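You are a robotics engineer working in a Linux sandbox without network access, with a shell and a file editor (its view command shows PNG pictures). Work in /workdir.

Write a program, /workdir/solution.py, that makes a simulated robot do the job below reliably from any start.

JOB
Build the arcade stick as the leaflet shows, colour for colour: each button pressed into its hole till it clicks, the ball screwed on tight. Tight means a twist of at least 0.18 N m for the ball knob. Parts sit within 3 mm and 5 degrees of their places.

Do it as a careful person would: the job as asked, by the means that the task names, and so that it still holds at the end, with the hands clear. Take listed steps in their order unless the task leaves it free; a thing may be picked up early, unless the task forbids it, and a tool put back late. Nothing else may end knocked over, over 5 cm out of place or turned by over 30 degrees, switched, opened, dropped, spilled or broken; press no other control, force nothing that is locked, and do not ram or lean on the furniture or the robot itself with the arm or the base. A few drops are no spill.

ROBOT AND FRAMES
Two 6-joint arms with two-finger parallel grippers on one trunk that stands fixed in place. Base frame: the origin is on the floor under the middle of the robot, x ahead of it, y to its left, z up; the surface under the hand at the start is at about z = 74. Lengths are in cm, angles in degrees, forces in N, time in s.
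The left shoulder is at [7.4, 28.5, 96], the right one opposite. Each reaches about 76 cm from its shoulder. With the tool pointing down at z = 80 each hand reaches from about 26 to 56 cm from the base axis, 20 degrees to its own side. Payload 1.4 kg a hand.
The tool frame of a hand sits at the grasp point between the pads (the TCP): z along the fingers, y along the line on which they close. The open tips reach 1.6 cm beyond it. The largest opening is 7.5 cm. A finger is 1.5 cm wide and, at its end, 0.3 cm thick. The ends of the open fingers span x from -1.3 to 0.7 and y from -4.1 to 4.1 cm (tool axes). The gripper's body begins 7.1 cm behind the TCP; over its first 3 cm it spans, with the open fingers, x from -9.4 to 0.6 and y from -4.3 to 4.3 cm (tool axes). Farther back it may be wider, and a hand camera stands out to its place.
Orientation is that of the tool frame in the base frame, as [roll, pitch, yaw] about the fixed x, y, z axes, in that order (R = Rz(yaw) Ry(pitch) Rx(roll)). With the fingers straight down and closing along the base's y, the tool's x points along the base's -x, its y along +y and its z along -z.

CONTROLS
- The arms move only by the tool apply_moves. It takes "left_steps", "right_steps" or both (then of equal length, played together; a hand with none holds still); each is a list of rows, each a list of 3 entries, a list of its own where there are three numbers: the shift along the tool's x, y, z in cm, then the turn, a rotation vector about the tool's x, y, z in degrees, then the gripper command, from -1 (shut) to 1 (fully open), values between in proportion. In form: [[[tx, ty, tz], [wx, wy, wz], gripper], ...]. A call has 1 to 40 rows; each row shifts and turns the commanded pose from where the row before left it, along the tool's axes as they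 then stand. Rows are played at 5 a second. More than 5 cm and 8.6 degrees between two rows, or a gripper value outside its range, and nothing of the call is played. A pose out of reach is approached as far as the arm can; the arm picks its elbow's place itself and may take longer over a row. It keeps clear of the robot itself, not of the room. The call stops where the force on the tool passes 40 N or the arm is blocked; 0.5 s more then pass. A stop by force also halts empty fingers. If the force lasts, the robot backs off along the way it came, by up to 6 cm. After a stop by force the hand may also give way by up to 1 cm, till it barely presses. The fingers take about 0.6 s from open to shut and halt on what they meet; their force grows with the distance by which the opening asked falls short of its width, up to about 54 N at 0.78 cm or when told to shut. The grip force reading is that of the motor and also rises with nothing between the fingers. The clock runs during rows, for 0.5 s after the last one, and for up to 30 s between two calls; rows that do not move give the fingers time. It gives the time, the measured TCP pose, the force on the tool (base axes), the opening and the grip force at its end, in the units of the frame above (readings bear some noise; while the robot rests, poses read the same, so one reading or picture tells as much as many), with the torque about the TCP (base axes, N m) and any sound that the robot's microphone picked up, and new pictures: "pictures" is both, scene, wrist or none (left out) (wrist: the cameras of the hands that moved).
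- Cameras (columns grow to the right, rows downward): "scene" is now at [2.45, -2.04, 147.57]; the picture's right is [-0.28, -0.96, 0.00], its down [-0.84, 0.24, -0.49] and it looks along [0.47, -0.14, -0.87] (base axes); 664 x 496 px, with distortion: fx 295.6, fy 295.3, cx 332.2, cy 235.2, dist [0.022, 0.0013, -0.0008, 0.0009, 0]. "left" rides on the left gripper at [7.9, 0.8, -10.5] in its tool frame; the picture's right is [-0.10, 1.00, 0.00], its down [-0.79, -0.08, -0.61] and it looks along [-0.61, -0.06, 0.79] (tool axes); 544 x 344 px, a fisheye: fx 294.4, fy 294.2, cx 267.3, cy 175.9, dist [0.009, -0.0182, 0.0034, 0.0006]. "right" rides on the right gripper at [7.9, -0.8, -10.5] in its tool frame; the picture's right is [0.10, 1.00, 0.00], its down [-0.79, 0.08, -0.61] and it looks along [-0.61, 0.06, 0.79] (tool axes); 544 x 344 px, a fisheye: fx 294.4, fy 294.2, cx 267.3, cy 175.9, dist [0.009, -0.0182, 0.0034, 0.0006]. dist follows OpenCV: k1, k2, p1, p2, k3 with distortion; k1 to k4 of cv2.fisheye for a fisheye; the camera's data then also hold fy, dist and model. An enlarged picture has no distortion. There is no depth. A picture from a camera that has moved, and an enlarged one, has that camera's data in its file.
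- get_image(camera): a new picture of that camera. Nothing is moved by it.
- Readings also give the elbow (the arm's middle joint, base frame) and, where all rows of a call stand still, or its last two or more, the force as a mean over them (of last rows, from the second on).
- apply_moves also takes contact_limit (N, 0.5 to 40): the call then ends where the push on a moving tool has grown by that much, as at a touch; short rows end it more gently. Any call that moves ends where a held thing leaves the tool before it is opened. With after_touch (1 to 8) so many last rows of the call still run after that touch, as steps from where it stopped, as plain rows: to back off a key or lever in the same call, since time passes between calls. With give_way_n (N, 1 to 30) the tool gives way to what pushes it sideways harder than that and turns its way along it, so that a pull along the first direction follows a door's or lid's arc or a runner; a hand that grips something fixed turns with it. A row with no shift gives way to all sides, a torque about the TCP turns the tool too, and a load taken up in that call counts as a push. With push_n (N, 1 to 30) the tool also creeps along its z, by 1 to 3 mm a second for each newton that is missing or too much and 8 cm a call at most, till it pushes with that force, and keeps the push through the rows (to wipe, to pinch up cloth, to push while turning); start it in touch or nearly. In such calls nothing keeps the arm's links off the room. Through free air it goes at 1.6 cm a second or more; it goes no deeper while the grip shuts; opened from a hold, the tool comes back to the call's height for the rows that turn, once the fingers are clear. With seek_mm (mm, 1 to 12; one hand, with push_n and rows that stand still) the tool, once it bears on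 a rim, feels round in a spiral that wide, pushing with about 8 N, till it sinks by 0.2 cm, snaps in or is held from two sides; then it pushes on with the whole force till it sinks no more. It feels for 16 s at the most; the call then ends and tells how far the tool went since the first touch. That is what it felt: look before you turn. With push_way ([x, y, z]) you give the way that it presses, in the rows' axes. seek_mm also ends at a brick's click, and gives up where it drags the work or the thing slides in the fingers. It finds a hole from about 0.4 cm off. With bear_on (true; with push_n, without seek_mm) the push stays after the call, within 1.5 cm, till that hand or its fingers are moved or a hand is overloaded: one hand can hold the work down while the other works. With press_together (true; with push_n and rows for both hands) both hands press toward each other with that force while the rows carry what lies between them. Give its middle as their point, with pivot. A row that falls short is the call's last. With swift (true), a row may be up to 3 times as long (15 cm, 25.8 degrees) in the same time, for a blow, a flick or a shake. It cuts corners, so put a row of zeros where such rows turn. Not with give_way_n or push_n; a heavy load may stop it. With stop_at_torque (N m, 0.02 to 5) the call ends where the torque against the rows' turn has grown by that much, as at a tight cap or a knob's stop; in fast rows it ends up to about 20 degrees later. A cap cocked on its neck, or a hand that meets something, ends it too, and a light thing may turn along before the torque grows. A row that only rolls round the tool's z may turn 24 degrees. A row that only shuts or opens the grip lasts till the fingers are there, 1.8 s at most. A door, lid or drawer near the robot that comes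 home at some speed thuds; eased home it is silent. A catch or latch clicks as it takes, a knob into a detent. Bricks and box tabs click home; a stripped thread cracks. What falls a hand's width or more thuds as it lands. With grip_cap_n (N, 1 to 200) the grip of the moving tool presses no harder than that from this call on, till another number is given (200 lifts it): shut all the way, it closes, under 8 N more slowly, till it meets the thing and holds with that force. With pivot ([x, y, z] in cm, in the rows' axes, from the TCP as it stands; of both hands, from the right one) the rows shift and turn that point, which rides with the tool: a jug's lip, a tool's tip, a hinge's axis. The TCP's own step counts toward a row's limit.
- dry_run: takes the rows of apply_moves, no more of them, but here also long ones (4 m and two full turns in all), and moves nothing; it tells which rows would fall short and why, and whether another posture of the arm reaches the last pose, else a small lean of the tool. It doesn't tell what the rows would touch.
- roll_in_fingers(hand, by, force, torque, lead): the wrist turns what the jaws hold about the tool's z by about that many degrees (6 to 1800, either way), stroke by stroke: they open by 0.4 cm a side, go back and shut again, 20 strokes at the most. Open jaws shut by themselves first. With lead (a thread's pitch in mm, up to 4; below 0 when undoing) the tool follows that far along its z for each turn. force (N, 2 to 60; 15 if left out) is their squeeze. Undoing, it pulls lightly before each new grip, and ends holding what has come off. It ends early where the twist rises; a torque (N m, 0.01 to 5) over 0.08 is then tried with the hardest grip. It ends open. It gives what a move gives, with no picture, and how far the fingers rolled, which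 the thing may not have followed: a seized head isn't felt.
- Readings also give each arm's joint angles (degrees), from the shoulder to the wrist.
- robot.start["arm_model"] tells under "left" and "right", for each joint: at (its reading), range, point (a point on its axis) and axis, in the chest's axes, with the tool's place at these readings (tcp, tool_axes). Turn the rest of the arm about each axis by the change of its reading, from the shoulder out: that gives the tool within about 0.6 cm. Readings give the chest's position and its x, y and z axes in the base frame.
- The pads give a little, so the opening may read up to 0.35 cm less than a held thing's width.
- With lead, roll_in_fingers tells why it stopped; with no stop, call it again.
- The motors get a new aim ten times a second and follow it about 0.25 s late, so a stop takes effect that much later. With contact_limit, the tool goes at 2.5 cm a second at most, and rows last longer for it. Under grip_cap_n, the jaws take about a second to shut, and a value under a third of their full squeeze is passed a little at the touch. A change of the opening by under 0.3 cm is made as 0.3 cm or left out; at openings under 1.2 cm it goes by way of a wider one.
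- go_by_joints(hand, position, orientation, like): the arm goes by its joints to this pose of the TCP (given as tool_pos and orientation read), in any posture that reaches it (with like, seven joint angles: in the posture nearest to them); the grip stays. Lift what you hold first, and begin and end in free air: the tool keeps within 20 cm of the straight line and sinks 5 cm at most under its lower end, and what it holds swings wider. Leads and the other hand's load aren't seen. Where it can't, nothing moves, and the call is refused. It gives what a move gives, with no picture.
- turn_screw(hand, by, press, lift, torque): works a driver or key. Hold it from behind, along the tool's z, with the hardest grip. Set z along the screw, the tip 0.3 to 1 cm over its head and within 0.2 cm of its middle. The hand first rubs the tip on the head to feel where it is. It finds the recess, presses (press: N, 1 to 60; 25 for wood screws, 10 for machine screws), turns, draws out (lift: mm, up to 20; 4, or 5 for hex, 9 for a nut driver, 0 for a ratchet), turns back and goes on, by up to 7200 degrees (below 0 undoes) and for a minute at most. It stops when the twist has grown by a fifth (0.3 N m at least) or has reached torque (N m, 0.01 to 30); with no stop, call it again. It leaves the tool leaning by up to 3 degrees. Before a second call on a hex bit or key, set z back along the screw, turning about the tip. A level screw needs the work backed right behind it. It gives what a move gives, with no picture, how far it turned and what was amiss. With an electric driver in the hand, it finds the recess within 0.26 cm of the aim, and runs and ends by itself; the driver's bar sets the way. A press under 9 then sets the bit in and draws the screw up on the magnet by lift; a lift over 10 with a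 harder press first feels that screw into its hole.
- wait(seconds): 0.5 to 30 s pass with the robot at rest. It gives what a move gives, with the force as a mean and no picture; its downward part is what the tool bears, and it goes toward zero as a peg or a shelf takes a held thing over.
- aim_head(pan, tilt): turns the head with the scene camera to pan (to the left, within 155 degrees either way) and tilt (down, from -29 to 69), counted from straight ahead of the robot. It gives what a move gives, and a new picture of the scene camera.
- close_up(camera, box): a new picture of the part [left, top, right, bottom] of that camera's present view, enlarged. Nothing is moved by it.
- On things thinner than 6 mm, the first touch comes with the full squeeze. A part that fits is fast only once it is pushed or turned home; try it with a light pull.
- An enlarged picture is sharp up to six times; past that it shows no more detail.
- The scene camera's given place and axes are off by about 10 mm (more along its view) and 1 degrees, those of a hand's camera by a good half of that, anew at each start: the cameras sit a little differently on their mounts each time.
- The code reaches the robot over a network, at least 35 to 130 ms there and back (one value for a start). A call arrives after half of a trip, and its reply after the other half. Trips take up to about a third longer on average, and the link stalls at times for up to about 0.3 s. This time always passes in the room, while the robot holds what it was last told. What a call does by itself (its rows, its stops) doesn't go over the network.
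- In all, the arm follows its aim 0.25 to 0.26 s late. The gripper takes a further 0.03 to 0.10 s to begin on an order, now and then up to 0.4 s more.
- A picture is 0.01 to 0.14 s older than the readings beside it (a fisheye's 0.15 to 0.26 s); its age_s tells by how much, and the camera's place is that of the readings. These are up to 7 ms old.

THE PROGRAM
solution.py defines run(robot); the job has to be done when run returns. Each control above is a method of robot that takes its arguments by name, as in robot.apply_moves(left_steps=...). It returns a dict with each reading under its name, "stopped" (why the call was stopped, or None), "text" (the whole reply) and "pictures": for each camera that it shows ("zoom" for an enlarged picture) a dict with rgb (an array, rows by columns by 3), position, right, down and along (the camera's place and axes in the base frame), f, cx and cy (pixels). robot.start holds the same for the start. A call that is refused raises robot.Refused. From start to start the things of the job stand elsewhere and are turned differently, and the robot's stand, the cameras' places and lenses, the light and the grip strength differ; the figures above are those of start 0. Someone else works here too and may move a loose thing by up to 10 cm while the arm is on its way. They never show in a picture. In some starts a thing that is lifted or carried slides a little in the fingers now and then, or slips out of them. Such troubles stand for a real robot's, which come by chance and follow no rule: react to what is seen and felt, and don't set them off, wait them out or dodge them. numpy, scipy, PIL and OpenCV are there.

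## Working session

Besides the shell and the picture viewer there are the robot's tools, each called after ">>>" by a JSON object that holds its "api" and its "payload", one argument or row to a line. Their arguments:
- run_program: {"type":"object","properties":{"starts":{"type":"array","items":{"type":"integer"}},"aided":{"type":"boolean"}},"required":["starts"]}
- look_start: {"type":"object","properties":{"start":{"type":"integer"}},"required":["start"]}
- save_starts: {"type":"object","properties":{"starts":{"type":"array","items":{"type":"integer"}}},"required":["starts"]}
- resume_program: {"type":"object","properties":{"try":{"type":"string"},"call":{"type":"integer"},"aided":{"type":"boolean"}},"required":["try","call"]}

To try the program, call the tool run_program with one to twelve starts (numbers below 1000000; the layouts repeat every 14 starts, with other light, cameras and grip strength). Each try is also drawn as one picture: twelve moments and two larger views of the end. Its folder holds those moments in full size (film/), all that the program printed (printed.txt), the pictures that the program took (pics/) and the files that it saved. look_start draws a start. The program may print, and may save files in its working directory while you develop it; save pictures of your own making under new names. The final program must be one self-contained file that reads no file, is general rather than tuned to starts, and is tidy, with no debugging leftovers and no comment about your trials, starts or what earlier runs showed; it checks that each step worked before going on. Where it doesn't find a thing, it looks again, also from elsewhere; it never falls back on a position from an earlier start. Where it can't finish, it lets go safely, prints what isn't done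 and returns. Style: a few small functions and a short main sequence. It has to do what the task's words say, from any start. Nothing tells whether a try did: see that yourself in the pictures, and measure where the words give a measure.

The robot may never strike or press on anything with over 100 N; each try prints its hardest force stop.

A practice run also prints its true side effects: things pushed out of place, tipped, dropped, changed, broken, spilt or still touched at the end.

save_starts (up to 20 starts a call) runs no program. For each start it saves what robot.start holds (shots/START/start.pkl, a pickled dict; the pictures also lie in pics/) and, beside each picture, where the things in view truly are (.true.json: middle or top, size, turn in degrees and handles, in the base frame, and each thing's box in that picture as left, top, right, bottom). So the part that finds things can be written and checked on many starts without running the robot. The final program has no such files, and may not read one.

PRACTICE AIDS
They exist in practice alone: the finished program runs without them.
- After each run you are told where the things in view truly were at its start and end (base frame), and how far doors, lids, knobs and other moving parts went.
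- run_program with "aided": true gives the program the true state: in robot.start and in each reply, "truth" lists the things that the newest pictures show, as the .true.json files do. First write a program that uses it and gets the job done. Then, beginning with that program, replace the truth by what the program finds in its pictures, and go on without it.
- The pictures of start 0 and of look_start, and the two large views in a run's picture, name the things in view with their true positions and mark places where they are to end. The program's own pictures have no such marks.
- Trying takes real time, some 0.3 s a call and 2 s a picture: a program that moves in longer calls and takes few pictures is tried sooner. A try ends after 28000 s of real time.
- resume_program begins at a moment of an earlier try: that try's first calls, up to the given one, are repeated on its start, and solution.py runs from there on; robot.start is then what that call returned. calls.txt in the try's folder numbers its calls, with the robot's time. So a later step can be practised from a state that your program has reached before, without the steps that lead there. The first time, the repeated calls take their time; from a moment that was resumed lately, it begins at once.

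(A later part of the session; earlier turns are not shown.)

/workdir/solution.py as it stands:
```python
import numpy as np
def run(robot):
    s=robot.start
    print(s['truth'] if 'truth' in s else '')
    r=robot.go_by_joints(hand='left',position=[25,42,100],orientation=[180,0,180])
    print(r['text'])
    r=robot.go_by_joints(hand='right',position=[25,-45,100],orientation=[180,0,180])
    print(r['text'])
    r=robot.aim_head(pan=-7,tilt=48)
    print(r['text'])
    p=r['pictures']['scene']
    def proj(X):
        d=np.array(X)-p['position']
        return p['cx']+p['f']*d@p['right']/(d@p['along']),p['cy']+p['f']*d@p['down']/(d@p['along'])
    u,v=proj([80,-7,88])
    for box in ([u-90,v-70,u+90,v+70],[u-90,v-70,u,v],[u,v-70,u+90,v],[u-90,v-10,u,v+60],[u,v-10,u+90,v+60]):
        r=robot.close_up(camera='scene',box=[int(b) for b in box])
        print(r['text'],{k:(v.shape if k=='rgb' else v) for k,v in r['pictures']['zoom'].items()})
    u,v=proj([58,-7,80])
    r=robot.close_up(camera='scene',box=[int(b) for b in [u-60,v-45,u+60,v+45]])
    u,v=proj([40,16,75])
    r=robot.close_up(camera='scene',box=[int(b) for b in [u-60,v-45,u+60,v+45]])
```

```bash
cd /workdir; ls -R runs/002_start4 | head -60; cat runs/002_start4/calls.txt; head -c 3000 runs/002_start4/printed.txt
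```

```text
runs/002_start4:
calls.txt
film
film.png
pics
printed.txt
solution.py

runs/002_start4/film:
00_0s.png
01_0s.png
02_0s.png
03_4s.png
04_4s.png
05_4s.png
06_4s.png
07_4s.png
08_4s.png
09_4s.png
10_4s.png
11_4s.png

runs/002_start4/pics:
000_left.json
000_left.png
000_right.json
000_right.png
000_scene.json
000_scene.png
003_scene.json
003_scene.png
004_zoom.json
004_zoom.png
005_zoom.json
005_zoom.png
006_zoom.json
006_zoom.png
007_zoom.json
007_zoom.png
008_zoom.json
008_zoom.png
009_zoom.json
009_zoom.png
010_zoom.json
010_zoom.png
1 0.9 s go_by_joints
2 2.4 s go_by_joints
3 3.6 s aim_head
4 3.7 s close_up
5 3.8 s close_up
6 3.9 s close_up
7 4.0 s close_up
8 4.1 s close_up
9 4.2 s close_up
10 4.4 s close_up
[{'name': 'arcade stick case', 'centre': [58.0, -7.0, 79.2], 'size': [27.0, 18.2, 8.6], 'yaw': -90.0, 'tilt': 0, 'foot_top_z': [74.9, 83.5]}, {'name': 'shaft sleeve', 'centre': [39.9, 18.6, 74.7], 'size': [1.4, 1.3, 2.6], 'yaw': 90.0, 'tilt': 90, 'foot_top_z': [73.8, 75.5]}, {'name': 'dust washer', 'centre': [51.2, 17.0, 75.8], 'size': [3.8, 3.6, 0.2], 'yaw': -90.0, 'tilt': 0, 'foot_top_z': [75.7, 75.9]}, {'name': 'arcade button', 'centre': [32.2, -18.6, 75.4], 'size': [3.3, 3.3, 2.8], 'yaw': 30.0, 'tilt': 0, 'foot_top_z': [74.0, 76.8]}, {'name': 'arcade button', 'centre': [45.4, 18.0, 76.3], 'size': [3.3, 3.3, 2.8], 'yaw': -14.0, 'tilt': 0, 'foot_top_z': [74.9, 77.7]}, {'name': 'arcade button', 'centre': [32.4, -5.4, 75.4], 'size': [3.3, 3.3, 2.8], 'yaw': -102.0, 'tilt': 0, 'foot_top_z': [74.0, 76.8]}, {'name': 'arcade button', 'centre': [35.1, -11.7, 75.4], 'size': [3.3, 3.3, 2.8], 'yaw': 171.0, 'tilt': 0, 'foot_top_z': [74.0, 76.8]}, {'name': 'arcade button', 'centre': [37.5, -27.8, 75.4], 'size': [3.3, 3.3, 2.8], 'yaw': -28.0, 'tilt': 0, 'foot_top_z':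 [74.0, 76.8]}, {'name': 'arcade button', 'centre': [36.5, 4.0, 75.4], 'size': [3.3, 3.3, 2.8], 'yaw': 122.0, 'tilt': 0, 'foot_top_z': [74.0, 76.8]}, {'name': 'arcade button', 'centre': [35.9, 16.1, 75.4], 'size': [3.3, 3.3, 2.8], 'yaw': 140.0, 'tilt': 0, 'foot_top_z': [74.0, 76.8]}, {'name': 'arcade button', 'centre': [44.8, -29.7, 76.3], 'size': [3.3, 3.3, 2.8], 'yaw': 55.0, 'tilt': 0, 'foot_top_z': [74.9, 77.7]}, {'name': 'ball knob', 'centre': [56.0, -31.0, 76.6], 'size': [3.5, 3.5, 3.3], 'yaw': -121.0, 'tilt': 0, 'foot_top_z': [74.9, 78.2]}, {'name': 'arcade stick work board', 'centre': [57.2, -7.0, 74.8], 'size': [55.0, 32.0, 1.7], 'yaw': -90.0, 'tilt': 0, 'foot_top_z': [74.0, 75.7]}, {'name': 'teal t-shirt', 'centre': [60.2, 37.0, 75.1], 'corners': [[76.1, 50.7, 74.7], [43.8, 51.1, 75.3], [44.0, 22.8, 75.0], [75.9, 23.2, 76.6]], 'top_z': 77.3, 'own_corners': [[44.5, 32.4, 74.9], [44.5, 41.6, 75.0], [54.7, 47.0, 75.0], [54.7, 26.9, 75.0]], 'lies_open': 0.28, 'neck': [41.9, 37.0, 74.2]}]
t: 0.9
left_tool_pos: [25.11, 42.04, 100.03]
left_orientation: [179.7, -0.2, -179.7]
left_force: [3.4, 1.4, 3.2]
left_wrist_torque: [-0.05, 0.04, 0.01]
left_gripper_width: 7.5
left_grasp_force: 0.0
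left_joint angles: [-26.9, -1.6, 0.0, 101.6, 80.1, 90.3, -26.7]
left_elbow: [7.1, 30.61, 122.41]
right_tool_pos: [30.0, -14.4, 98.72]
right_orientation: [-179.3, -0.3, -179.7]
right_force: [0.0, 0.6, 0.8]
right_wrist_torque: [-0.02, -0.01, 0.0]
right_gripper_width: 7.5
right_grasp_force: 0.2
right_joint angles: [29.0, 11.9, 0.0, 89.8, 78.9, 90.4, 28.7]
right_elbow: [12.49, -26.39, 121.8]
chest position: [0.01, -0.0, 95.98]
chest axes: [[1.0, 0.0, 0.0], [0.0, 1.0, 0.0], [0.0, 0.0, 1.0]]
head pan, tilt: [-1.1, 51.0]
t: 2.4
left_tool_pos: [25.1, 42.03, 100.02]
left_orientation: [179.7, -0.2, -179.7]
left_force: [2.8, -0.2, 2.6]
left_wrist_torque: [0.0, 0.03, 0.03]
left_gripper_width: 7.5
left_grasp_force: 0.1
left_jo
```

View /workdir/runs/002_start4/pics/004_zoom.png

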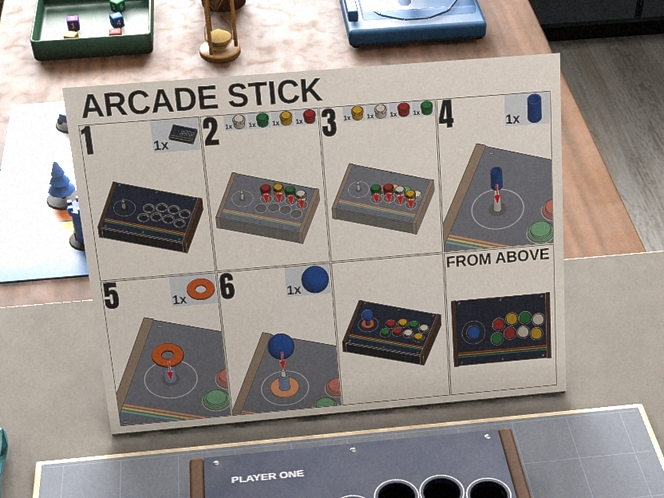

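```bash
cd /workdir/runs/002_start4/pics; python3 -c "
import cv2, numpy as np
g=[cv2.imread(f'{i:03d}_zoom.png') for i in (5,6,7,8)]
cv2.imwrite('/tmp/a.png',np.vstack([np.hstack(g[:2]),np.hstack(g[2:])]))
g=[cv2.imread(f'{i:03d}_zoom.png') for i in (9,10)]
cv2.imwrite('/tmp/b.png',np.hstack(g))
"
```

```text
(no output)
```

View /tmp/a.png

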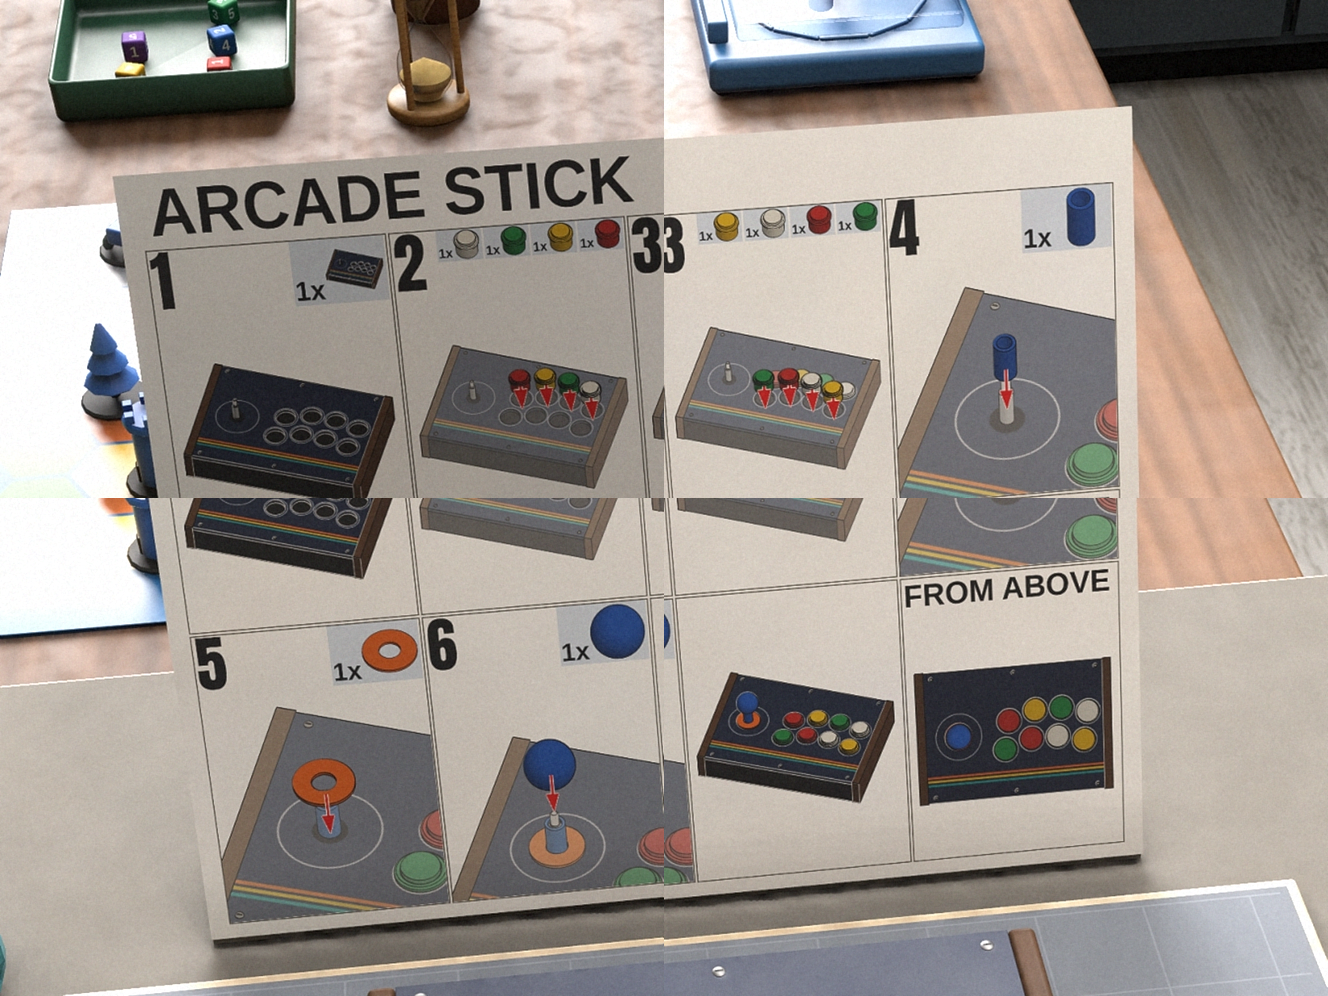

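View /tmp/b.png

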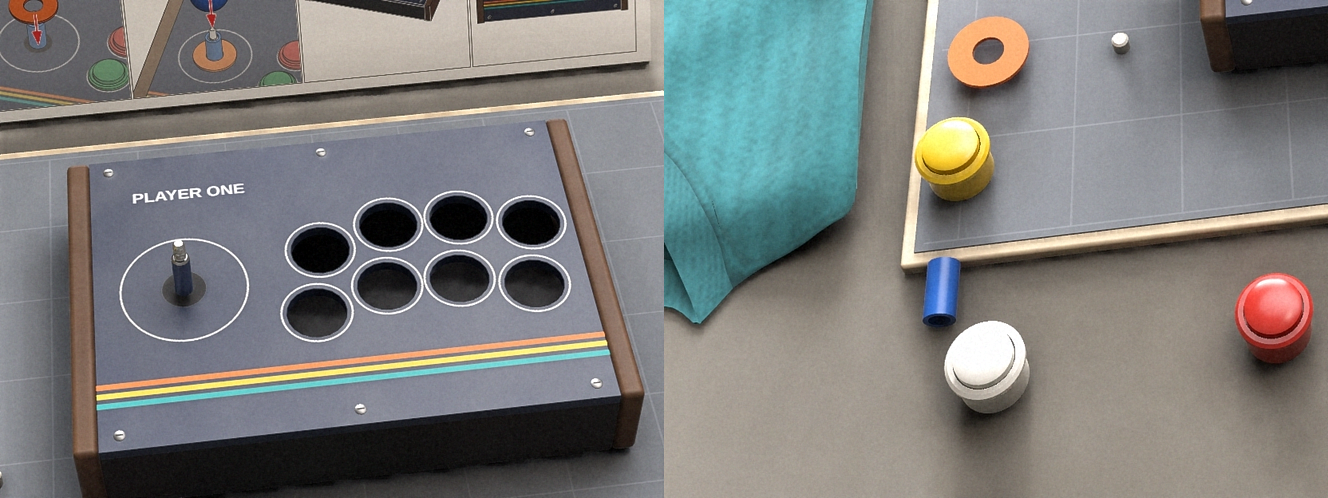

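View /workdir/runs/002_start4/film.png

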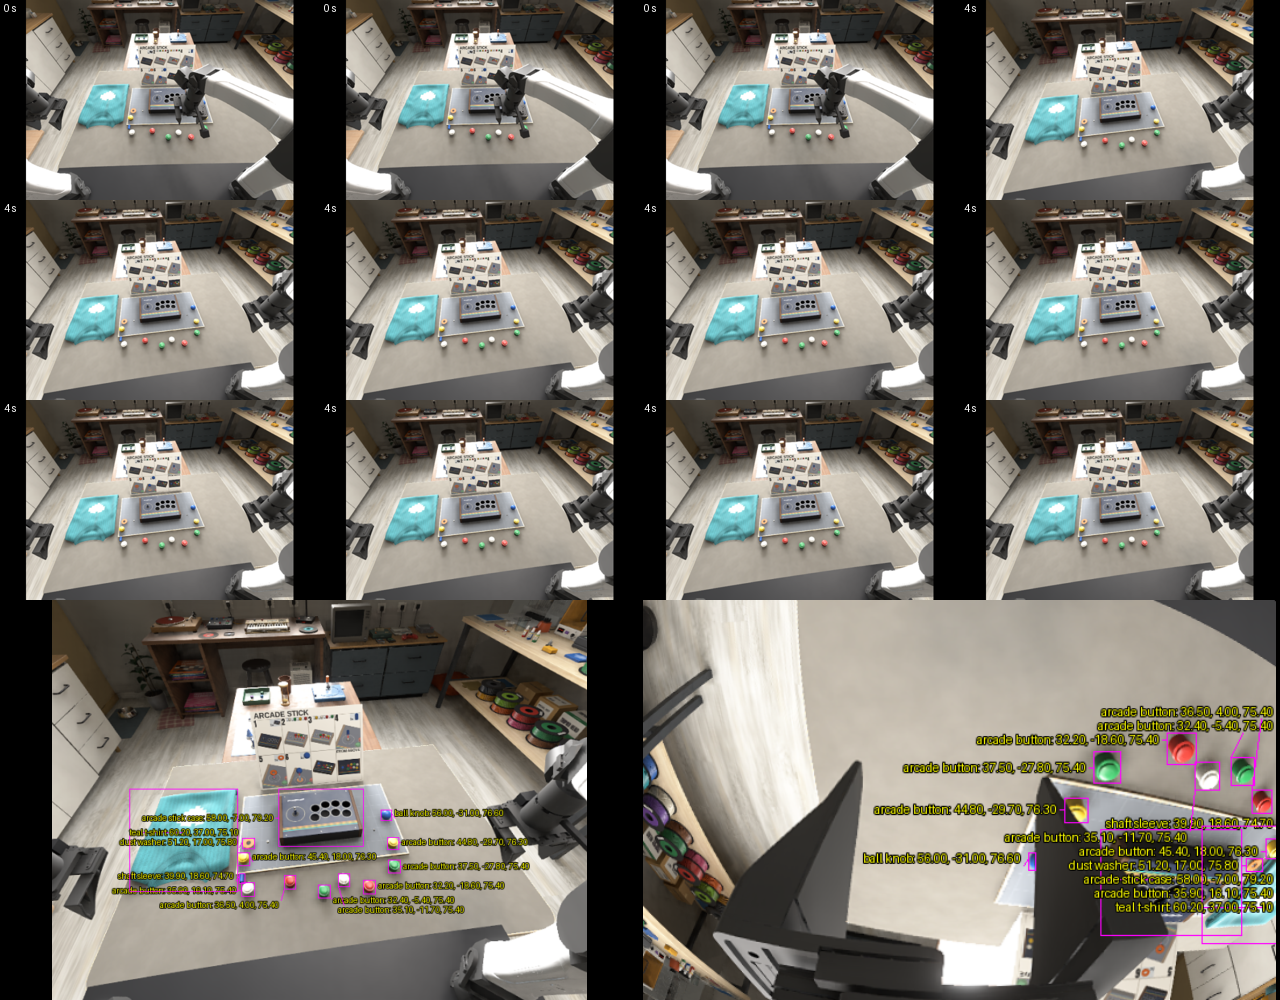

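```bash
mkdir -p /workdir/dev; cd /workdir; cat > dev/kin.py <<'EOF'
import numpy as np, pickle
from scipy.spatial.transform import Rotation as Rot
def load(i): return pickle.load(open(f'/workdir/shots/{i}/start.pkl','rb'))
if __name__=='__main__':
    np.set_printoptions(precision=2,suppress=True)
    for i in (0,4,8):
      for h in ('left','right'):
        m=load(i)['arm_model'][h]
        at=np.array(m['at']);P=np.array(m['point']);A=np.array(m['axis'])
        # bring to zero pose
        R=np.eye(3);t=np.zeros(3)
        q0=np.array([0,0,0,90,90,90,0.])
        print(i,h)
        for j in range(7):
            if j==2: continue
            print('  ',j,R@P[j]+t,R@A[j])
            r=Rot.from_rotvec(A[j]/np.linalg.norm(A[j])*np.radians(q0[j]-at[j])).as_matrix()
            t=t+R@(P[j]-r@P[j]);R=R@r
        print('   tcp',R@m['tcp']+t,(R@np.array(m['tool_axes']).T).T.ravel())
EOF
python3 dev/kin.py
python3 - <<'EOF'
import json,numpy as np
p=json.load(open('/workdir/runs/002_start4/pics/009_zoom.json'))
print(p)
def gp(u,v,z):
    d=np.array(p['along'])+np.array(p['right'])*(u-p['cx'])/p['f']+np.array(p['down'])*(v-p['cy'])/p['f']
    return np.round(np.array(p['position'])+d*(z-p['position'][2])/d[2]-[58,-7,0],2)
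for uv in [(320,249),(387,224),(458,217),(530,221),(318,312),(387,286),(459,279),(534,283),(184,289),(108,173),(529,131),(119,435),(596,382)]:
    print(uv,gp(*uv,79.6))
EOF
```

```text
0 left
   0 [ 6.   30.   -4.09] [ 0.  0. -1.]
   1 [ 8. 30.  0.] [-0.  1.  0.]
   3 [ 8.  30.  26.4] [-0.  1.  0.]
   4 [32.5  30.   32.41] [-0.  1.  0.]
   5 [36.45 30.   25.  ] [1. 0. 0.]
   6 [32.5  29.99 21.48] [-0. -0.  1.]
   tcp [28.11 30.    8.38] [-1. -0. -0. -0.  1.  0.  0.  0. -1.]
0 right
   0 [  6.   -30.    -4.09] [0. 0. 1.]
   1 [  8. -30.   0.] [0. 1. 0.]
   3 [  7.99 -30.    26.4 ] [ 0.  1. -0.]
   4 [ 32.5  -30.01  32.4 ] [ 0.  1. -0.]
   5 [ 36.45 -30.    25.  ] [-1.  0. -0.]
   6 [ 32.5  -30.    21.47] [ 0. -0. -1.]
   tcp [ 28.1  -30.01   8.38] [-1.  0. -0.  0.  1. -0.  0. -0. -1.]
4 left
   0 [ 6.   30.   -4.09] [ 0.  0. -1.]
   1 [ 7.99 30.    0.  ] [-0.  1.  0.]
   3 [ 7.99 30.   26.4 ] [-0.  1.  0.]
   4 [32.5 30.  32.4] [-0.  1. -0.]
   5 [36.45 30.   25.  ] [1. 0. 0.]
   6 [32.5  30.   21.47] [-0.  0.  1.]
   tcp [28.1  29.99  8.38] [-1.  0. -0.  0.  1. -0.  0. -0. -1.]
4 right
   0 [  6.   -30.    -4.09] [0. 0. 1.]
   1 [  8. -30.   0.] [0. 1. 0.]
   3 [  8.  -30.   26.4] [0. 1. 0.]
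   4 [ 32.5 -30.   32.4] [0. 1. 0.]
   5 [ 36.45 -30.    25.  ] [-1. -0. -0.]
   6 [ 32.5  -30.    21.47] [ 0. -0. -1.]
   tcp [ 28.1  -30.     8.37] [-1.  0. -0.  0.  1. -0.  0. -0. -1.]
8 left
   0 [ 6.   30.   -4.09] [ 0.  0. -1.]
   1 [ 8. 30.  0.] [-0.  1.  0.]
   3 [ 8.  30.  26.4] [-0.  1.  0.]
   4 [32.5 30.  32.4] [-0.  1. -0.]
   5 [36.45 30.   25.  ] [ 1.  0. -0.]
   6 [32.5  30.01 21.47] [0. 0. 1.]
   tcp [28.1  30.    8.37] [-1.  0.  0. -0.  1. -0. -0. -0. -1.]
8 right
   0 [  6.   -30.    -4.09] [0. 0. 1.]
   1 [  8. -30.   0.] [-0.  1.  0.]
   3 [  8.  -30.   26.4] [-0.  1. -0.]
   4 [ 32.5 -30.   32.4] [-0.  1. -0.]
   5 [ 36.45 -30.01  25.  ] [-1. -0.  0.]
   6 [ 32.5  -30.    21.47] [-0.  0. -1.]
   tcp [ 28.09 -30.     8.37] [-1.  0.  0.  0.  1.  0. -0.  0. -1.]
{'position': [4.23, -1.08, 149.37], 'right': [-0.1218, -0.9926, 0.0], 'down': [-0.7369, 0.0904, -0.67], 'along': [0.665, -0.0816, -0.7424], 'f': 1754.1, 'cx': 349.9, 'cy': 122.6, 'age_s': 0.049}
(320, 249) [ 0.41  0.79 79.6 ]
(387, 224) [ 1.59 -2.78 79.6 ]
(458, 217) [ 1.6  -6.44 79.6 ]
(530, 221) [  0.9  -10.04  79.6 ]
(318, 312) [-3.45  1.31 79.6 ]
(387, 286) [-2.29 -2.24 79.6 ]
(459, 279) [-2.3  -5.85 79.6 ]
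(534, 283) [-3.   -9.49 79.6 ]
(184, 289) [-1.26  7.73 79.6 ]
(108, 173) [ 6.75 11.22 79.6 ]
(529, 131) [  6.96 -11.16  79.6 ]
(119, 435) [-9.26 11.2  79.6 ]
(596, 382) [ -9.08 -11.28  79.6 ]
```

```bash
cd /workdir; cat > dev/ik.py <<'EOF'
import numpy as np
from scipy.spatial.transform import Rotation as Rot
def tool_R(heading, lean):
    """heading: direction (deg) the tool's -x points to; lean: fingers swing toward the heading"""
    return Rot.from_euler('zy',[0,0],degrees=True).as_matrix() @ Rot.from_euler('z',heading,degrees=True).as_matrix() @ Rot.from_euler('y',-lean,degrees=True).as_matrix() @ np.diag([-1.,1,-1])
def ik(hand,p,R):
    s=1 if hand=='left' else -1
    x,y,z=R.T
    w6=np.asarray(p)-4.4*x-16.63*z-np.array([6,30*s,96.])
    a=np.arctan2(w6[1],w6[0]); e=np.array([np.cos(a),np.sin(a),0]); n=np.array([-e[1],e[0],0])
    side=np.arcsin(z@n)
    d=z-(z@n)*n; d/=np.linalg.norm(d)
    pitch=np.arctan2(d@e,-d[2])
    w5=w6-7.4*d
    r,h=w5@e-2,w5[2]
    L=np.hypot(r,h)
    ax6=np.cross(d,n)*-1 if False else np.cross(n,d)*-1
    x0=-ax6 if ax6@e*np.cos(pitch)+ax6[2]*np.sin(pitch)>0 else ax6
    roll=np.arctan2(np.cross(x0,x)@z,x0@x)
    l1,l2=26.4,np.hypot(24.5,6)
    c=np.clip((L*L-l1*l1-l2*l2)/(2*l1*l2),-1,1)
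    bend=np.arccos(c)
    up=np.arctan2(h,r)+np.arctan2(l2*np.sin(bend),l1+l2*np.cos(bend))
    q2=90-np.degrees(up); q4=np.degrees(bend)+np.degrees(np.arctan2(6,24.5))
    q5=180-q2-q4-np.degrees(pitch)
    return dict(L=L,q=np.array([-s*np.degrees(a),q2,q4,q5,90+np.degrees(side),np.degrees(roll)]))
if __name__=='__main__':
    np.set_printoptions(precision=1,suppress=True,linewidth=200)
    print(ik('left',[27.29,2.2,98.79],tool_R(0,0)))
    print(ik('right',[30.76,-24.3,98.69],tool_R(0,0)))
    for r in (52,55,58,61,64,67,70,73):
        print('r',r)
        for hd in (0,20,40,60,80,100,110,120,130,140,150,160):
            ok=[]
            for ln in range(-80,81,2):
                k=ik('left',[6+r,30,82],tool_R(hd,ln))
                q=k['q']
                if k['L']<51.2 and abs(q[3])<88 and abs(q[5])<117 and 2<q[4]<178: ok.append(ln)
            if ok: print('   hd',hd,ok[0],ok[-1],len(ok),end=';')
        print()
EOF
python3 dev/ik.py
```

```text
{'L': np.float64(44.774080342212436), 'q': array([ 47.3,  24.1,  73.5,  82.4,  90. , -47.3])}
{'L': np.float64(38.49553862912879), 'q': array([11.1,  5.4, 97.4, 77.2, 90. , 11.1])}
r 52
   hd 0 12 80 35;   hd 20 12 80 35;   hd 40 10 80 36;   hd 60 10 80 36;   hd 80 10 68 30;   hd 100 -54 10 33;   hd 110 -80 10 46;   hd 120 -66 4 36;
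r 55
   hd 0 18 80 32;   hd 20 18 80 32;   hd 40 20 80 31;   hd 60 26 80 28;   hd 110 -80 -14 34;   hd 120 -64 -4 31;
r 58
   hd 0 24 80 29;   hd 20 26 80 28;   hd 40 30 80 26;   hd 60 40 80 21;   hd 120 -60 -22 20;
r 61
   hd 0 32 80 25;   hd 20 34 80 24;   hd 40 38 80 22;   hd 60 56 80 13;   hd 120 -58 -46 7;
r 64
   hd 0 40 80 21;   hd 20 40 80 21;   hd 40 48 80 17;   hd 60 72 80 5;
r 67
   hd 0 46 80 18;   hd 20 50 80 16;   hd 40 58 80 12;
r 70
   hd 0 56 80 13;   hd 20 58 80 12;   hd 40 72 80 5;
r 73
   hd 0 66 80 8;   hd 20 70 80 6;
```

```bash
cd /workdir; cat > dev/lib0.py <<'EOF'
import numpy as np
from scipy.spatial.transform import Rotation as Rot
np.set_printoptions(precision=2,suppress=True,linewidth=200)
def tool_R(heading, lean):
    return Rot.from_euler('z',heading,degrees=True).as_matrix() @ Rot.from_euler('y',-lean,degrees=True).as_matrix() @ np.diag([-1.,1,-1])
class Arm:
    def __init__(s,robot,hand):
        s.robot,s.hand=robot,hand; s.r=robot.start; s.g=1
        s.cp,s.cR=s.pose()
    def pose(s):
        return np.array(s.r[s.hand+'_tool_pos']),Rot.from_euler('xyz',s.r[s.hand+'_orientation'],degrees=True).as_matrix()
    def rows(s,p,R,g,step=3,ang=7):
        p0,R0=s.cp,s.cR
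        w=Rot.from_matrix(R0.T@R).as_rotvec(degrees=True)
        n=int(max(1,np.ceil(np.linalg.norm(p-p0)/step),np.ceil(np.linalg.norm(w)/ang)))
        out=[]
        for i in range(n):
            Ri=R0@Rot.from_rotvec(w*i/n,degrees=True).as_matrix()
            out.append([(Ri.T@(p-p0)/n).tolist(),(w/n).tolist(),g])
        return out
    def move(s,p,R=None,g=None,step=3,extra=0,sync=True,**kw):
        if sync: s.cp,s.cR=s.pose()
        p=np.array(p,float); R=s.cR if R is None else R
        if g is not None: s.g=g
        rows=s.rows(p,R,s.g,step)+[[[0,0,0],[0,0,0],s.g]]*extra
        s.r=s.robot.apply_moves(**{s.hand+'_steps':rows},**kw)
        s.cp,s.cR=p,R
        q,Q=s.pose()
        print(f"t{s.r['t']} {s.hand} to",p,'err',q-p,Rot.from_matrix(Q@R.T).as_rotvec(degrees=True),'F',s.r[s.hand+'_force'],'w',s.r[s.hand+'_gripper_width'],'stop',s.r['stopped'],'|',[l for l in s.r['text'].split('\n') if not l.startswith(('left_','right_','chest','head','t:'))])
        return s.r
    def joints(s,p,R):
        s.r=s.robot.go_by_joints(hand=s.hand,position=list(map(float,p)),orientation=Rot.from_matrix(R).as_euler('xyz',degrees=True).tolist())
        s.cp,s.cR=np.array(p,float),R
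def thing(r,name):
    return [(t['centre'],t.get('yaw'),t.get('tilt')) for t in r.get('truth',[]) if name in t['name']]
EOF
cat dev/lib0.py > solution.py; cat >> solution.py <<'EOF'
def run(robot):
    a=Arm(robot,'right')
    R=tool_R(20,15)
    a.move([40,-17,90],R,g=-1)
    print(a.r['text'])
    for i in range(3): a.move(a.pose()[0],a.pose()[1])
    a.move([42,-17,90],R,sync=False)
    a.move([44,-17,90],R,sync=False)
    a.move([44,-17,79],R,pictures='both')
    print(thing(a.r,'case'))
    a.move([50,-17,79],R,step=0.5,contact_limit=25,pictures='both')
    print(thing(a.r,'case'),thing(a.r,'board'))
    a.move([52,-17,79],R,step=0.5,contact_limit=30,pictures='both')
    print(thing(a.r,'case'),thing(a.r,'board'))
    a.move([42,-17,82],R,g=1)
    a.move([44,-19,95],R,pictures='both')
    for p,l in (([55,-15,85],30),([60,-15,85],35),([62,-5,85],45),([70,-10,85],60)):
        a.cp,a.cR=a.pose()
        print(robot.dry_run(right_steps=a.rows(np.array(p),tool_R(15,l),1,step=100,ang=100))['text'])
EOF
```

```text
(no output)
```

>>> {"api": "run_program", "payload": {
  "starts": [4],
  "aided": true
}}

```text
start 4: the program ran to its end; ended at 16 s after 15 calls; force stops 0; side effects: none; picture: runs/003_start4/film.png
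truly, at the start (base frame, cm): arcade stick case middle [58.0, -7.0, 79.2], turned -90.0 degrees; shaft sleeve middle [39.9, 18.6, 74.7], turned 90.0 degrees; dust washer middle [51.2, 17.0, 75.8], turned -90.0 degrees; arcade button middle [32.2, -18.6, 75.4], turned 30.0 degrees; arcade button middle [45.4, 18.0, 76.3], turned -14.0 degrees; arcade button middle [32.4, -5.4, 75.4], turned -102.0 degrees; arcade button middle [35.1, -11.7, 75.4], turned 171.0 degrees; arcade button middle [37.5, -27.8, 75.4], turned -28.0 degrees; arcade button middle [36.5, 4.0, 75.4], turned 122.0 degrees; arcade button middle [35.9, 16.1, 75.4], turned 140.0 degrees; arcade button middle [44.8, -29.7, 76.3], turned 55.0 degrees; ball knob middle [56.0, -31.0, 76.6], turned -121.0 degrees; arcade stick work board middle [57.2, -7.0, 74.8], turned -90.0 degrees; teal t-shirt middle [60.2, 37.0, 75.1], its own corners (two of the hem, then the upper outer ends) [[44.5, 32.4, 74.9], [44.5, 41.6, 75.0], [54.7, 47.0, 75.0], [54.7, 26.9, 75.0]], the middle of its top edge [41.9, 37.0, 74.2], 28% lying open
truly, at the end (base frame, cm): arcade stick case middle [58.0, -7.0, 79.2], turned -90.0 degrees; shaft sleeve middle [39.9, 18.6, 74.7], turned 90.0 degrees; dust washer middle [51.2, 17.0, 75.8], turned -90.0 degrees; arcade button middle [32.2, -18.6, 75.4], turned 30.0 degrees; arcade button middle [45.4, 18.0, 76.3], turned -13.0 degrees; arcade button middle [32.4, -5.4, 75.4], turned -102.0 degrees; arcade button middle [35.1, -11.7, 75.4], turned 171.0 degrees; arcade button middle [37.5, -27.8, 75.4], turned -28.0 degrees; arcade button middle [36.5, 4.0, 75.4], turned 122.0 degrees; arcade button middle [35.9, 16.1, 75.4], turned 140.0 degrees; arcade button middle [44.8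, -29.7, 76.3], turned 55.0 degrees; ball knob middle [56.0, -31.0, 76.6], turned -120.0 degrees; arcade stick work board middle [57.2, -7.0, 74.8], turned -90.0 degrees; teal t-shirt middle [60.2, 37.0, 75.1], its own corners (two of the hem, then the upper outer ends) [[44.5, 32.4, 74.9], [44.5, 41.6, 75.0], [54.7, 47.0, 75.0], [54.7, 26.9, 75.0]], the middle of its top edge [41.9, 37.0, 74.2], 28% lying open; arcade stick leaflet middle [85.5, -7.0, 87.3], turned -90.0 degrees
tion: [-180.0, 15.5, -160.4]
right_force: [-2.5, 0.1, 1.6]
right_wrist_torque: [-0.05, 0.08, -0.02]
right_gripper_width: 0.0
right_grasp_force: 39.3
right_joint angles: [21.3, 17.4, 0.0, 101.0, 46.1, 90.5, 1.6]
right_elbow: [15.2, -26.4, 121.18]
right joints allow a turn about the tool's z of: [120.0, -120.0]
chest position: [0.01, -0.0, 95.98]
chest axes: [[1.0, 0.0, 0.0], [0.0, 1.0, 0.0], [0.0, 0.0, 1.0]]
head pan, tilt: [-1.1, 51.0]
t2.4 right to [ 39.99 -16.73  90.47] err [ 0.   -0.02  0.  ] [0. 0. 0.] F [-0.7, 0.7, 2.0] w 0.0 stop None | ["right joints allow a turn about the tool's z of: [120.0, -120.0]"]
t3.2 right to [ 39.99 -16.75  90.47] err [0. 0. 0.] [0. 0. 0.] F [-0.9, 0.1, 2.0] w 0.0 stop None | ["right joints allow a turn about the tool's z of: [120.0, -120.0]"]
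t4.0 right to [ 39.99 -16.75  90.47] err [-0.01 -0.01 -0.01] [0. 0. 0.] F [-0.9, -0.4, 1.1] w 0.0 stop None | ["right joints allow a turn about the tool's z of: [120.0, -120.0]"]
t4.8 right to [ 42. -17.  90.] err [-0.32 -0.15 -0.49] [-0.55  0.65  0.12] F [-4.5, -0.6, -2.8] w 0.0 stop None | ["right joints allow a turn about the tool's z of: [120.0, -120.0]"]
t5.6 right to [ 44. -17.  90.] err [-0.07 -0.21 -0.36] [-0.22  0.03  0.15] F [-5.3, -1.2, -0.4] w 0.0 stop None | ["right joints allow a turn about the tool's z of: [120.0, -120.0]"]
t7.0 right to [ 44. -17.  79.] err [0.12 0.13 0.47] [-0.31 -0.01  0.32] F [-0.1, -0.2, 3.9] w 0.0 stop None | ["right joints allow a turn about the tool's z of: [120.0, -120.0]"]
[([58.0, -7.0, 79.2], -90.0, 0)]
t10.0 right to [ 50. -17.  79.] err [-2.42  0.    0.2 ] [-0.01  4.89  0.27] F [-10.5, -2.0, 5.3] w 0.0 stop None | ["right joints allow a turn about the tool's z of: [120.0, -110.0]"]
[([58.0, -7.0, 79.2], -90.0, 0)] [([57.2, -7.0, 74.8], -90.0, 0)]
t12.4 right to [ 52. -17.  79.] err [-4.15  0.06  0.55] [-0.4   9.21  0.32] F [-19.6, -0.9, 10.7] w 0.0 stop None | ["right joints allow a turn about the tool's z of: [120.0, -110.0]"]
[([58.0, -7.0, 79.2], -90.0, 0)] [([57.2, -7.0, 74.8], -90.0, 0)]
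t13.7 right to [ 42. -17.  82.] err [ 4.48  1.16 -3.63] [ 3.05 -9.53  0.73] F [4.7, 4.3, -2.2] w 7.49 stop None | ["right joints allow a turn about the tool's z of: [120.0, -120.0]"]
t15.5 right to [ 44. -19.  95.] err [ 0.13 -0.53  0.17] [-2.29 -3.27 -1.35] F [-4.7, -0.1, -4.1] w 7.5 stop None | ["right joints allow a turn about the tool's z of: [120.0, -120.0]"]
every row is in reach
every row is in reach
every row is in reach
every row is in reach
```

View /workdir/runs/003_start4/film.png

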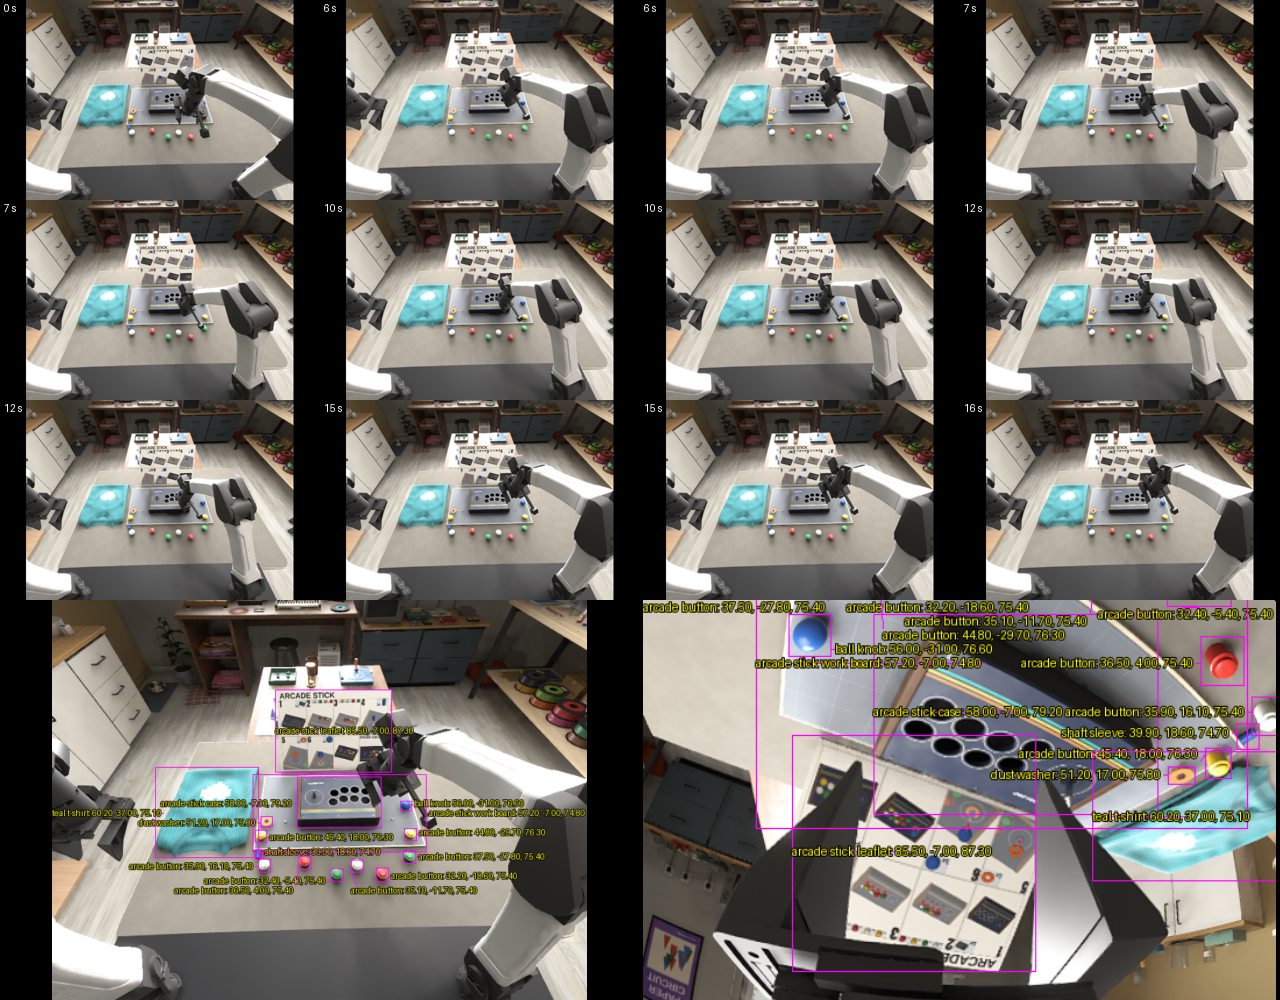

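```bash
cd /workdir; ls runs/003_start4/pics; head -20 runs/003_start4/printed.txt
```

```text
000_left.json
000_left.png
000_right.json
000_right.png
000_scene.json
000_scene.png
008_right.json
008_right.png
008_scene.json
008_scene.png
009_right.json
009_right.png
009_scene.json
009_scene.png
010_right.json
010_right.png
010_scene.json
010_scene.png
012_right.json
012_right.png
012_scene.json
012_scene.png
t1.6 right to [ 40. -17.  90.] err [-0.01  0.27  0.47] [ 0.17 -0.47 -0.4 ] F [-2.5, 0.1, 1.6] w 0.0 stop None | ["right joints allow a turn about the tool's z of: [120.0, -120.0]"]
t: 1.6
left_tool_pos: [28.15, 43.62, 100.78]
left_orientation: [179.3, 0.0, -179.7]
left_force: [0.1, 0.3, 0.1]
left_wrist_torque: [0.02, 0.02, 0.01]
left_gripper_width: 7.5
left_grasp_force: 0.2
left_joint angles: [-26.9, 5.7, 0.0, 92.3, 81.7, 90.6, -26.6]
left_elbow: [10.09, 32.08, 122.29]
right_tool_pos: [39.99, -16.73, 90.47]
right_orientation: [-180.0, 15.5, -160.4]
right_force: [-2.5, 0.1, 1.6]
right_wrist_torque: [-0.05, 0.08, -0.02]
right_gripper_width: 0.0
right_grasp_force: 39.3
right_joint angles: [21.3, 17.4, 0.0, 101.0, 46.1, 90.5, 1.6]
right_elbow: [15.2, -26.4, 121.18]
right joints allow a turn about the tool's z of: [120.0, -120.0]
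chest position: [0.01, -0.0, 95.98]
```

```bash
cd /workdir; sed -i "s/'left_','right_','chest'/'left_','right_','left joints','right joints','chest'/" dev/lib0.py; cat >> dev/lib0.py <<'EOF'
def project(p,X):
    d=np.atleast_2d(np.array(X,float))-p['position']
    c=d@np.array([p['right'],p['down'],p['along']]).T
    if p.get('model')=='fisheye':
        r=np.hypot(c[:,0],c[:,1]); th=np.arctan2(r,c[:,2]); k=p['dist']
        s=th*(1+k[0]*th**2+k[1]*th**4+k[2]*th**6+k[3]*th**8)/np.maximum(r,1e-9)
        xy=c[:,:2]*s[:,None]
    else: xy=c[:,:2]/c[:,2:]
    return xy*[p['f'],p.get('fy',p['f'])]+[p['cx'],p['cy']]
def zoom(robot,cam,pic,X,w):
    u,v=project(pic,X)[0]
    H,W=pic['rgb'].shape[:2]; h=w*H/W
    u=np.clip(u,w,W-w);v=np.clip(v,h,H-h)
    return robot.close_up(camera=cam,box=[int(u-w),int(v-h),int(u+w),int(v+h)])
def cam(robot,c): return robot.get_image(camera=c)['pictures'][c]
EOF
cat dev/lib0.py > solution.py; cat >> solution.py <<'EOF'
def run(robot):
    a=Arm(robot,'right'); b=Arm(robot,'left')
    # right hand seen side-on by the left camera
    a.move([40,-8,92],tool_R(0,40),g=0,sync=False)
    b.move([36,12,92],tool_R(-90,50),sync=False)
    p=cam(robot,'left')
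    zoom(robot,'left',p,[33,-8,96],150)
    zoom(robot,'left',p,[39,-8,93],60)
    zoom(robot,'left',p,[27,-8,95],60)
    p=cam(robot,'scene')
    zoom(robot,'scene',p,[33,-8,96],80)
    p=cam(robot,'right')
    zoom(robot,'right',p,[40,-8,92],100)
    print(robot.wait(seconds=0.5)['text'])
    b.move([30,40,100],tool_R(0,0),sync=False)
    for P,hd,ln in (([47,-10,98],0,0),([50,-7,96],20,10),([45,-20,95],40,0),([57,-7,90],22,30),([59,-8,85],22,35),([59,-8,84],22,45),([59,-8,85],22,55)):
        a.move(P,tool_R(hd,ln),g=1,sync=False,pictures='wrist')
        p=a.r['pictures']['right']
        zoom(robot,'right',p,[58,-8,79.7],170)
EOF
```

```text
(no output)
```

>>> {"api": "run_program", "payload": {
  "starts": [4],
  "aided": true
}}

```text
start 4: the program ran to its end; ended at 22 s after 26 calls; force stops 0; side effects: none; picture: runs/004_start4/film.png
truly, at the start (base frame, cm): arcade stick case middle [58.0, -7.0, 79.2], turned -90.0 degrees; shaft sleeve middle [39.9, 18.6, 74.7], turned 90.0 degrees; dust washer middle [51.2, 17.0, 75.8], turned -90.0 degrees; arcade button middle [32.2, -18.6, 75.4], turned 30.0 degrees; arcade button middle [45.4, 18.0, 76.3], turned -14.0 degrees; arcade button middle [32.4, -5.4, 75.4], turned -102.0 degrees; arcade button middle [35.1, -11.7, 75.4], turned 171.0 degrees; arcade button middle [37.5, -27.8, 75.4], turned -28.0 degrees; arcade button middle [36.5, 4.0, 75.4], turned 122.0 degrees; arcade button middle [35.9, 16.1, 75.4], turned 140.0 degrees; arcade button middle [44.8, -29.7, 76.3], turned 55.0 degrees; ball knob middle [56.0, -31.0, 76.6], turned -121.0 degrees; arcade stick work board middle [57.2, -7.0, 74.8], turned -90.0 degrees; teal t-shirt middle [60.2, 37.0, 75.1],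 its own corners (two of the hem, then the upper outer ends) [[44.5, 32.4, 74.9], [44.5, 41.6, 75.0], [54.7, 47.0, 75.0], [54.7, 26.9, 75.0]], the middle of its top edge [41.9, 37.0, 74.2], 28% lying open
truly, at the end (base frame, cm): arcade stick case middle [58.0, -7.0, 79.2], turned -90.0 degrees; shaft sleeve middle [39.9, 18.6, 74.7], turned 90.0 degrees; dust washer middle [51.2, 17.0, 75.8], turned -90.0 degrees; arcade button middle [32.2, -18.6, 75.4], turned 30.0 degrees; arcade button middle [45.4, 18.0, 76.3], turned -14.0 degrees; arcade button middle [32.4, -5.4, 75.4], turned -102.0 degrees; arcade button middle [35.1, -11.7, 75.4], turned 171.0 degrees; arcade button middle [37.5, -27.8, 75.4], turned -28.0 degrees; arcade button middle [36.5, 4.0, 75.4], turned 122.0 degrees; arcade button middle [35.9, 16.1, 75.4], turned 140.0 degrees; arcade button middle [44.8, -29.7, 76.3], turned 55.0 degrees; ball knob middle [56.0, -31.0, 76.6], turned -121.0 degrees; arcade stick work board middle [57.2, -7.0, 74.8], turned -90.0 degrees; arcade stick leaflet middle [85.5, -7.0, 87.3], turned -90.0 degrees; teal t-shirt middle [60.2, 37.0, 75.1], its own corners (two of the hem, then the upper outer ends) [[44.5, 32.4, 74.9], [44.5, 41.6, 75.0], [54.7, 47.0, 75.0], [54.7, 26.9, 75.0]], the middle of its top edge [41.9, 37.0, 74.2], 28% lying open
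t1.8 right to [40. -8. 92.] err [0.11 0.22 0.51] [ 0.84 -0.31 -0.09] F [-1.9, -1.6, 1.6] w 3.81 stop None | []
t5.4 left to [36. 12. 92.] err [-0.37  0.34 -0.16] [0.69 0.78 0.29] F [-3.5, -0.5, 2.3] w 7.5 stop None | []
t: 7.3
left_tool_pos: [35.62, 12.28, 91.88]
left_orientation: [-178.9, 49.5, 90.9]
left_force: [-4.0, -0.2, 0.2]
left_mean force: [-3.55, 0.65, -0.48]
left_wrist_torque: [0.05, 0.02, 0.01]
left_gripper_width: 7.5
left_grasp_force: 0.1
left_joint angles: [14.9, 6.9, 0.0, 117.9, 38.9, 42.6, -67.4]
left_elbow: [11.02, 28.7, 122.2]
right_tool_pos: [40.08, -7.79, 92.47]
right_orientation: [179.0, 40.2, 179.3]
right_force: [-0.1, -1.5, 1.7]
right_mean force: [-0.24, -0.65, 1.57]
right_wrist_torque: [0.04, 0.04, 0.03]
right_gripper_width: 3.81
right_grasp_force: 0.1
right_joint angles: [39.5, 9.9, 0.0, 111.9, 24.7, 113.8, 32.6]
right_elbow: [11.0, -25.79, 121.99]
chest position: [0.01, -0.0, 95.98]
chest axes: [[1.0, 0.0, 0.0], [0.0, 1.0, 0.0], [0.0, 0.0, 1.0]]
head pan, tilt: [-1.1, 51.0]
t11.0 left to [ 30.  40. 100.] err [-0.15 -0.06 -0.02] [-0.2 -0.4 -0.4] F [-3.9, -2.1, -3.3] w 7.5 stop None | []
t12.8 right to [ 47. -10.  98.] err [-1.61  0.26 -1.41] [-0.69 -6.    0.06] F [9.9, 5.1, 3.3] w 7.5 stop None | ['right hand out of reach, approached as far as the arm can: row 6 (row 6: joint 4 at its end (1 is at the shoulder); short by 1.6 cm and 6.0 degrees)']
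t14.3 right to [50. -7. 96.] err [-1.24  0.21 -0.26] [ 0.63 -7.12 -0.34] F [-6.3, -4.7, -1.2] w 7.5 stop None | []
t16.2 right to [ 45. -20.  95.] err [-1.23  0.22 -1.97] [-0.4  -6.21 -0.07] F [3.2, 1.6, -0.9] w 7.5 stop None | []
t18.4 right to [57. -7. 90.] err [-0.72  0.14  0.38] [ 0.35 -6.68  0.02] F [2.6, 0.4, 0.1] w 7.5 stop None | []
t19.5 right to [59. -8. 85.] err [0.23 0.23 1.15] [ 0.15 -7.42 -0.48] F [-1.0, 0.1, 2.3] w 7.5 stop None | []
t20.7 right to [59. -8. 84.] err [ 0.22  0.29 -0.47] [-0.02 -6.22 -0.05] F [7.0, 2.8, -1.3] w 7.5 stop None | []
t21.8 right to [59. -8. 85.] err [ 0.09  0.2  -0.41] [-0.1  -5.73 -0.1 ] F [4.6, 2.7, -2.2] w 7.5 stop None | []
```

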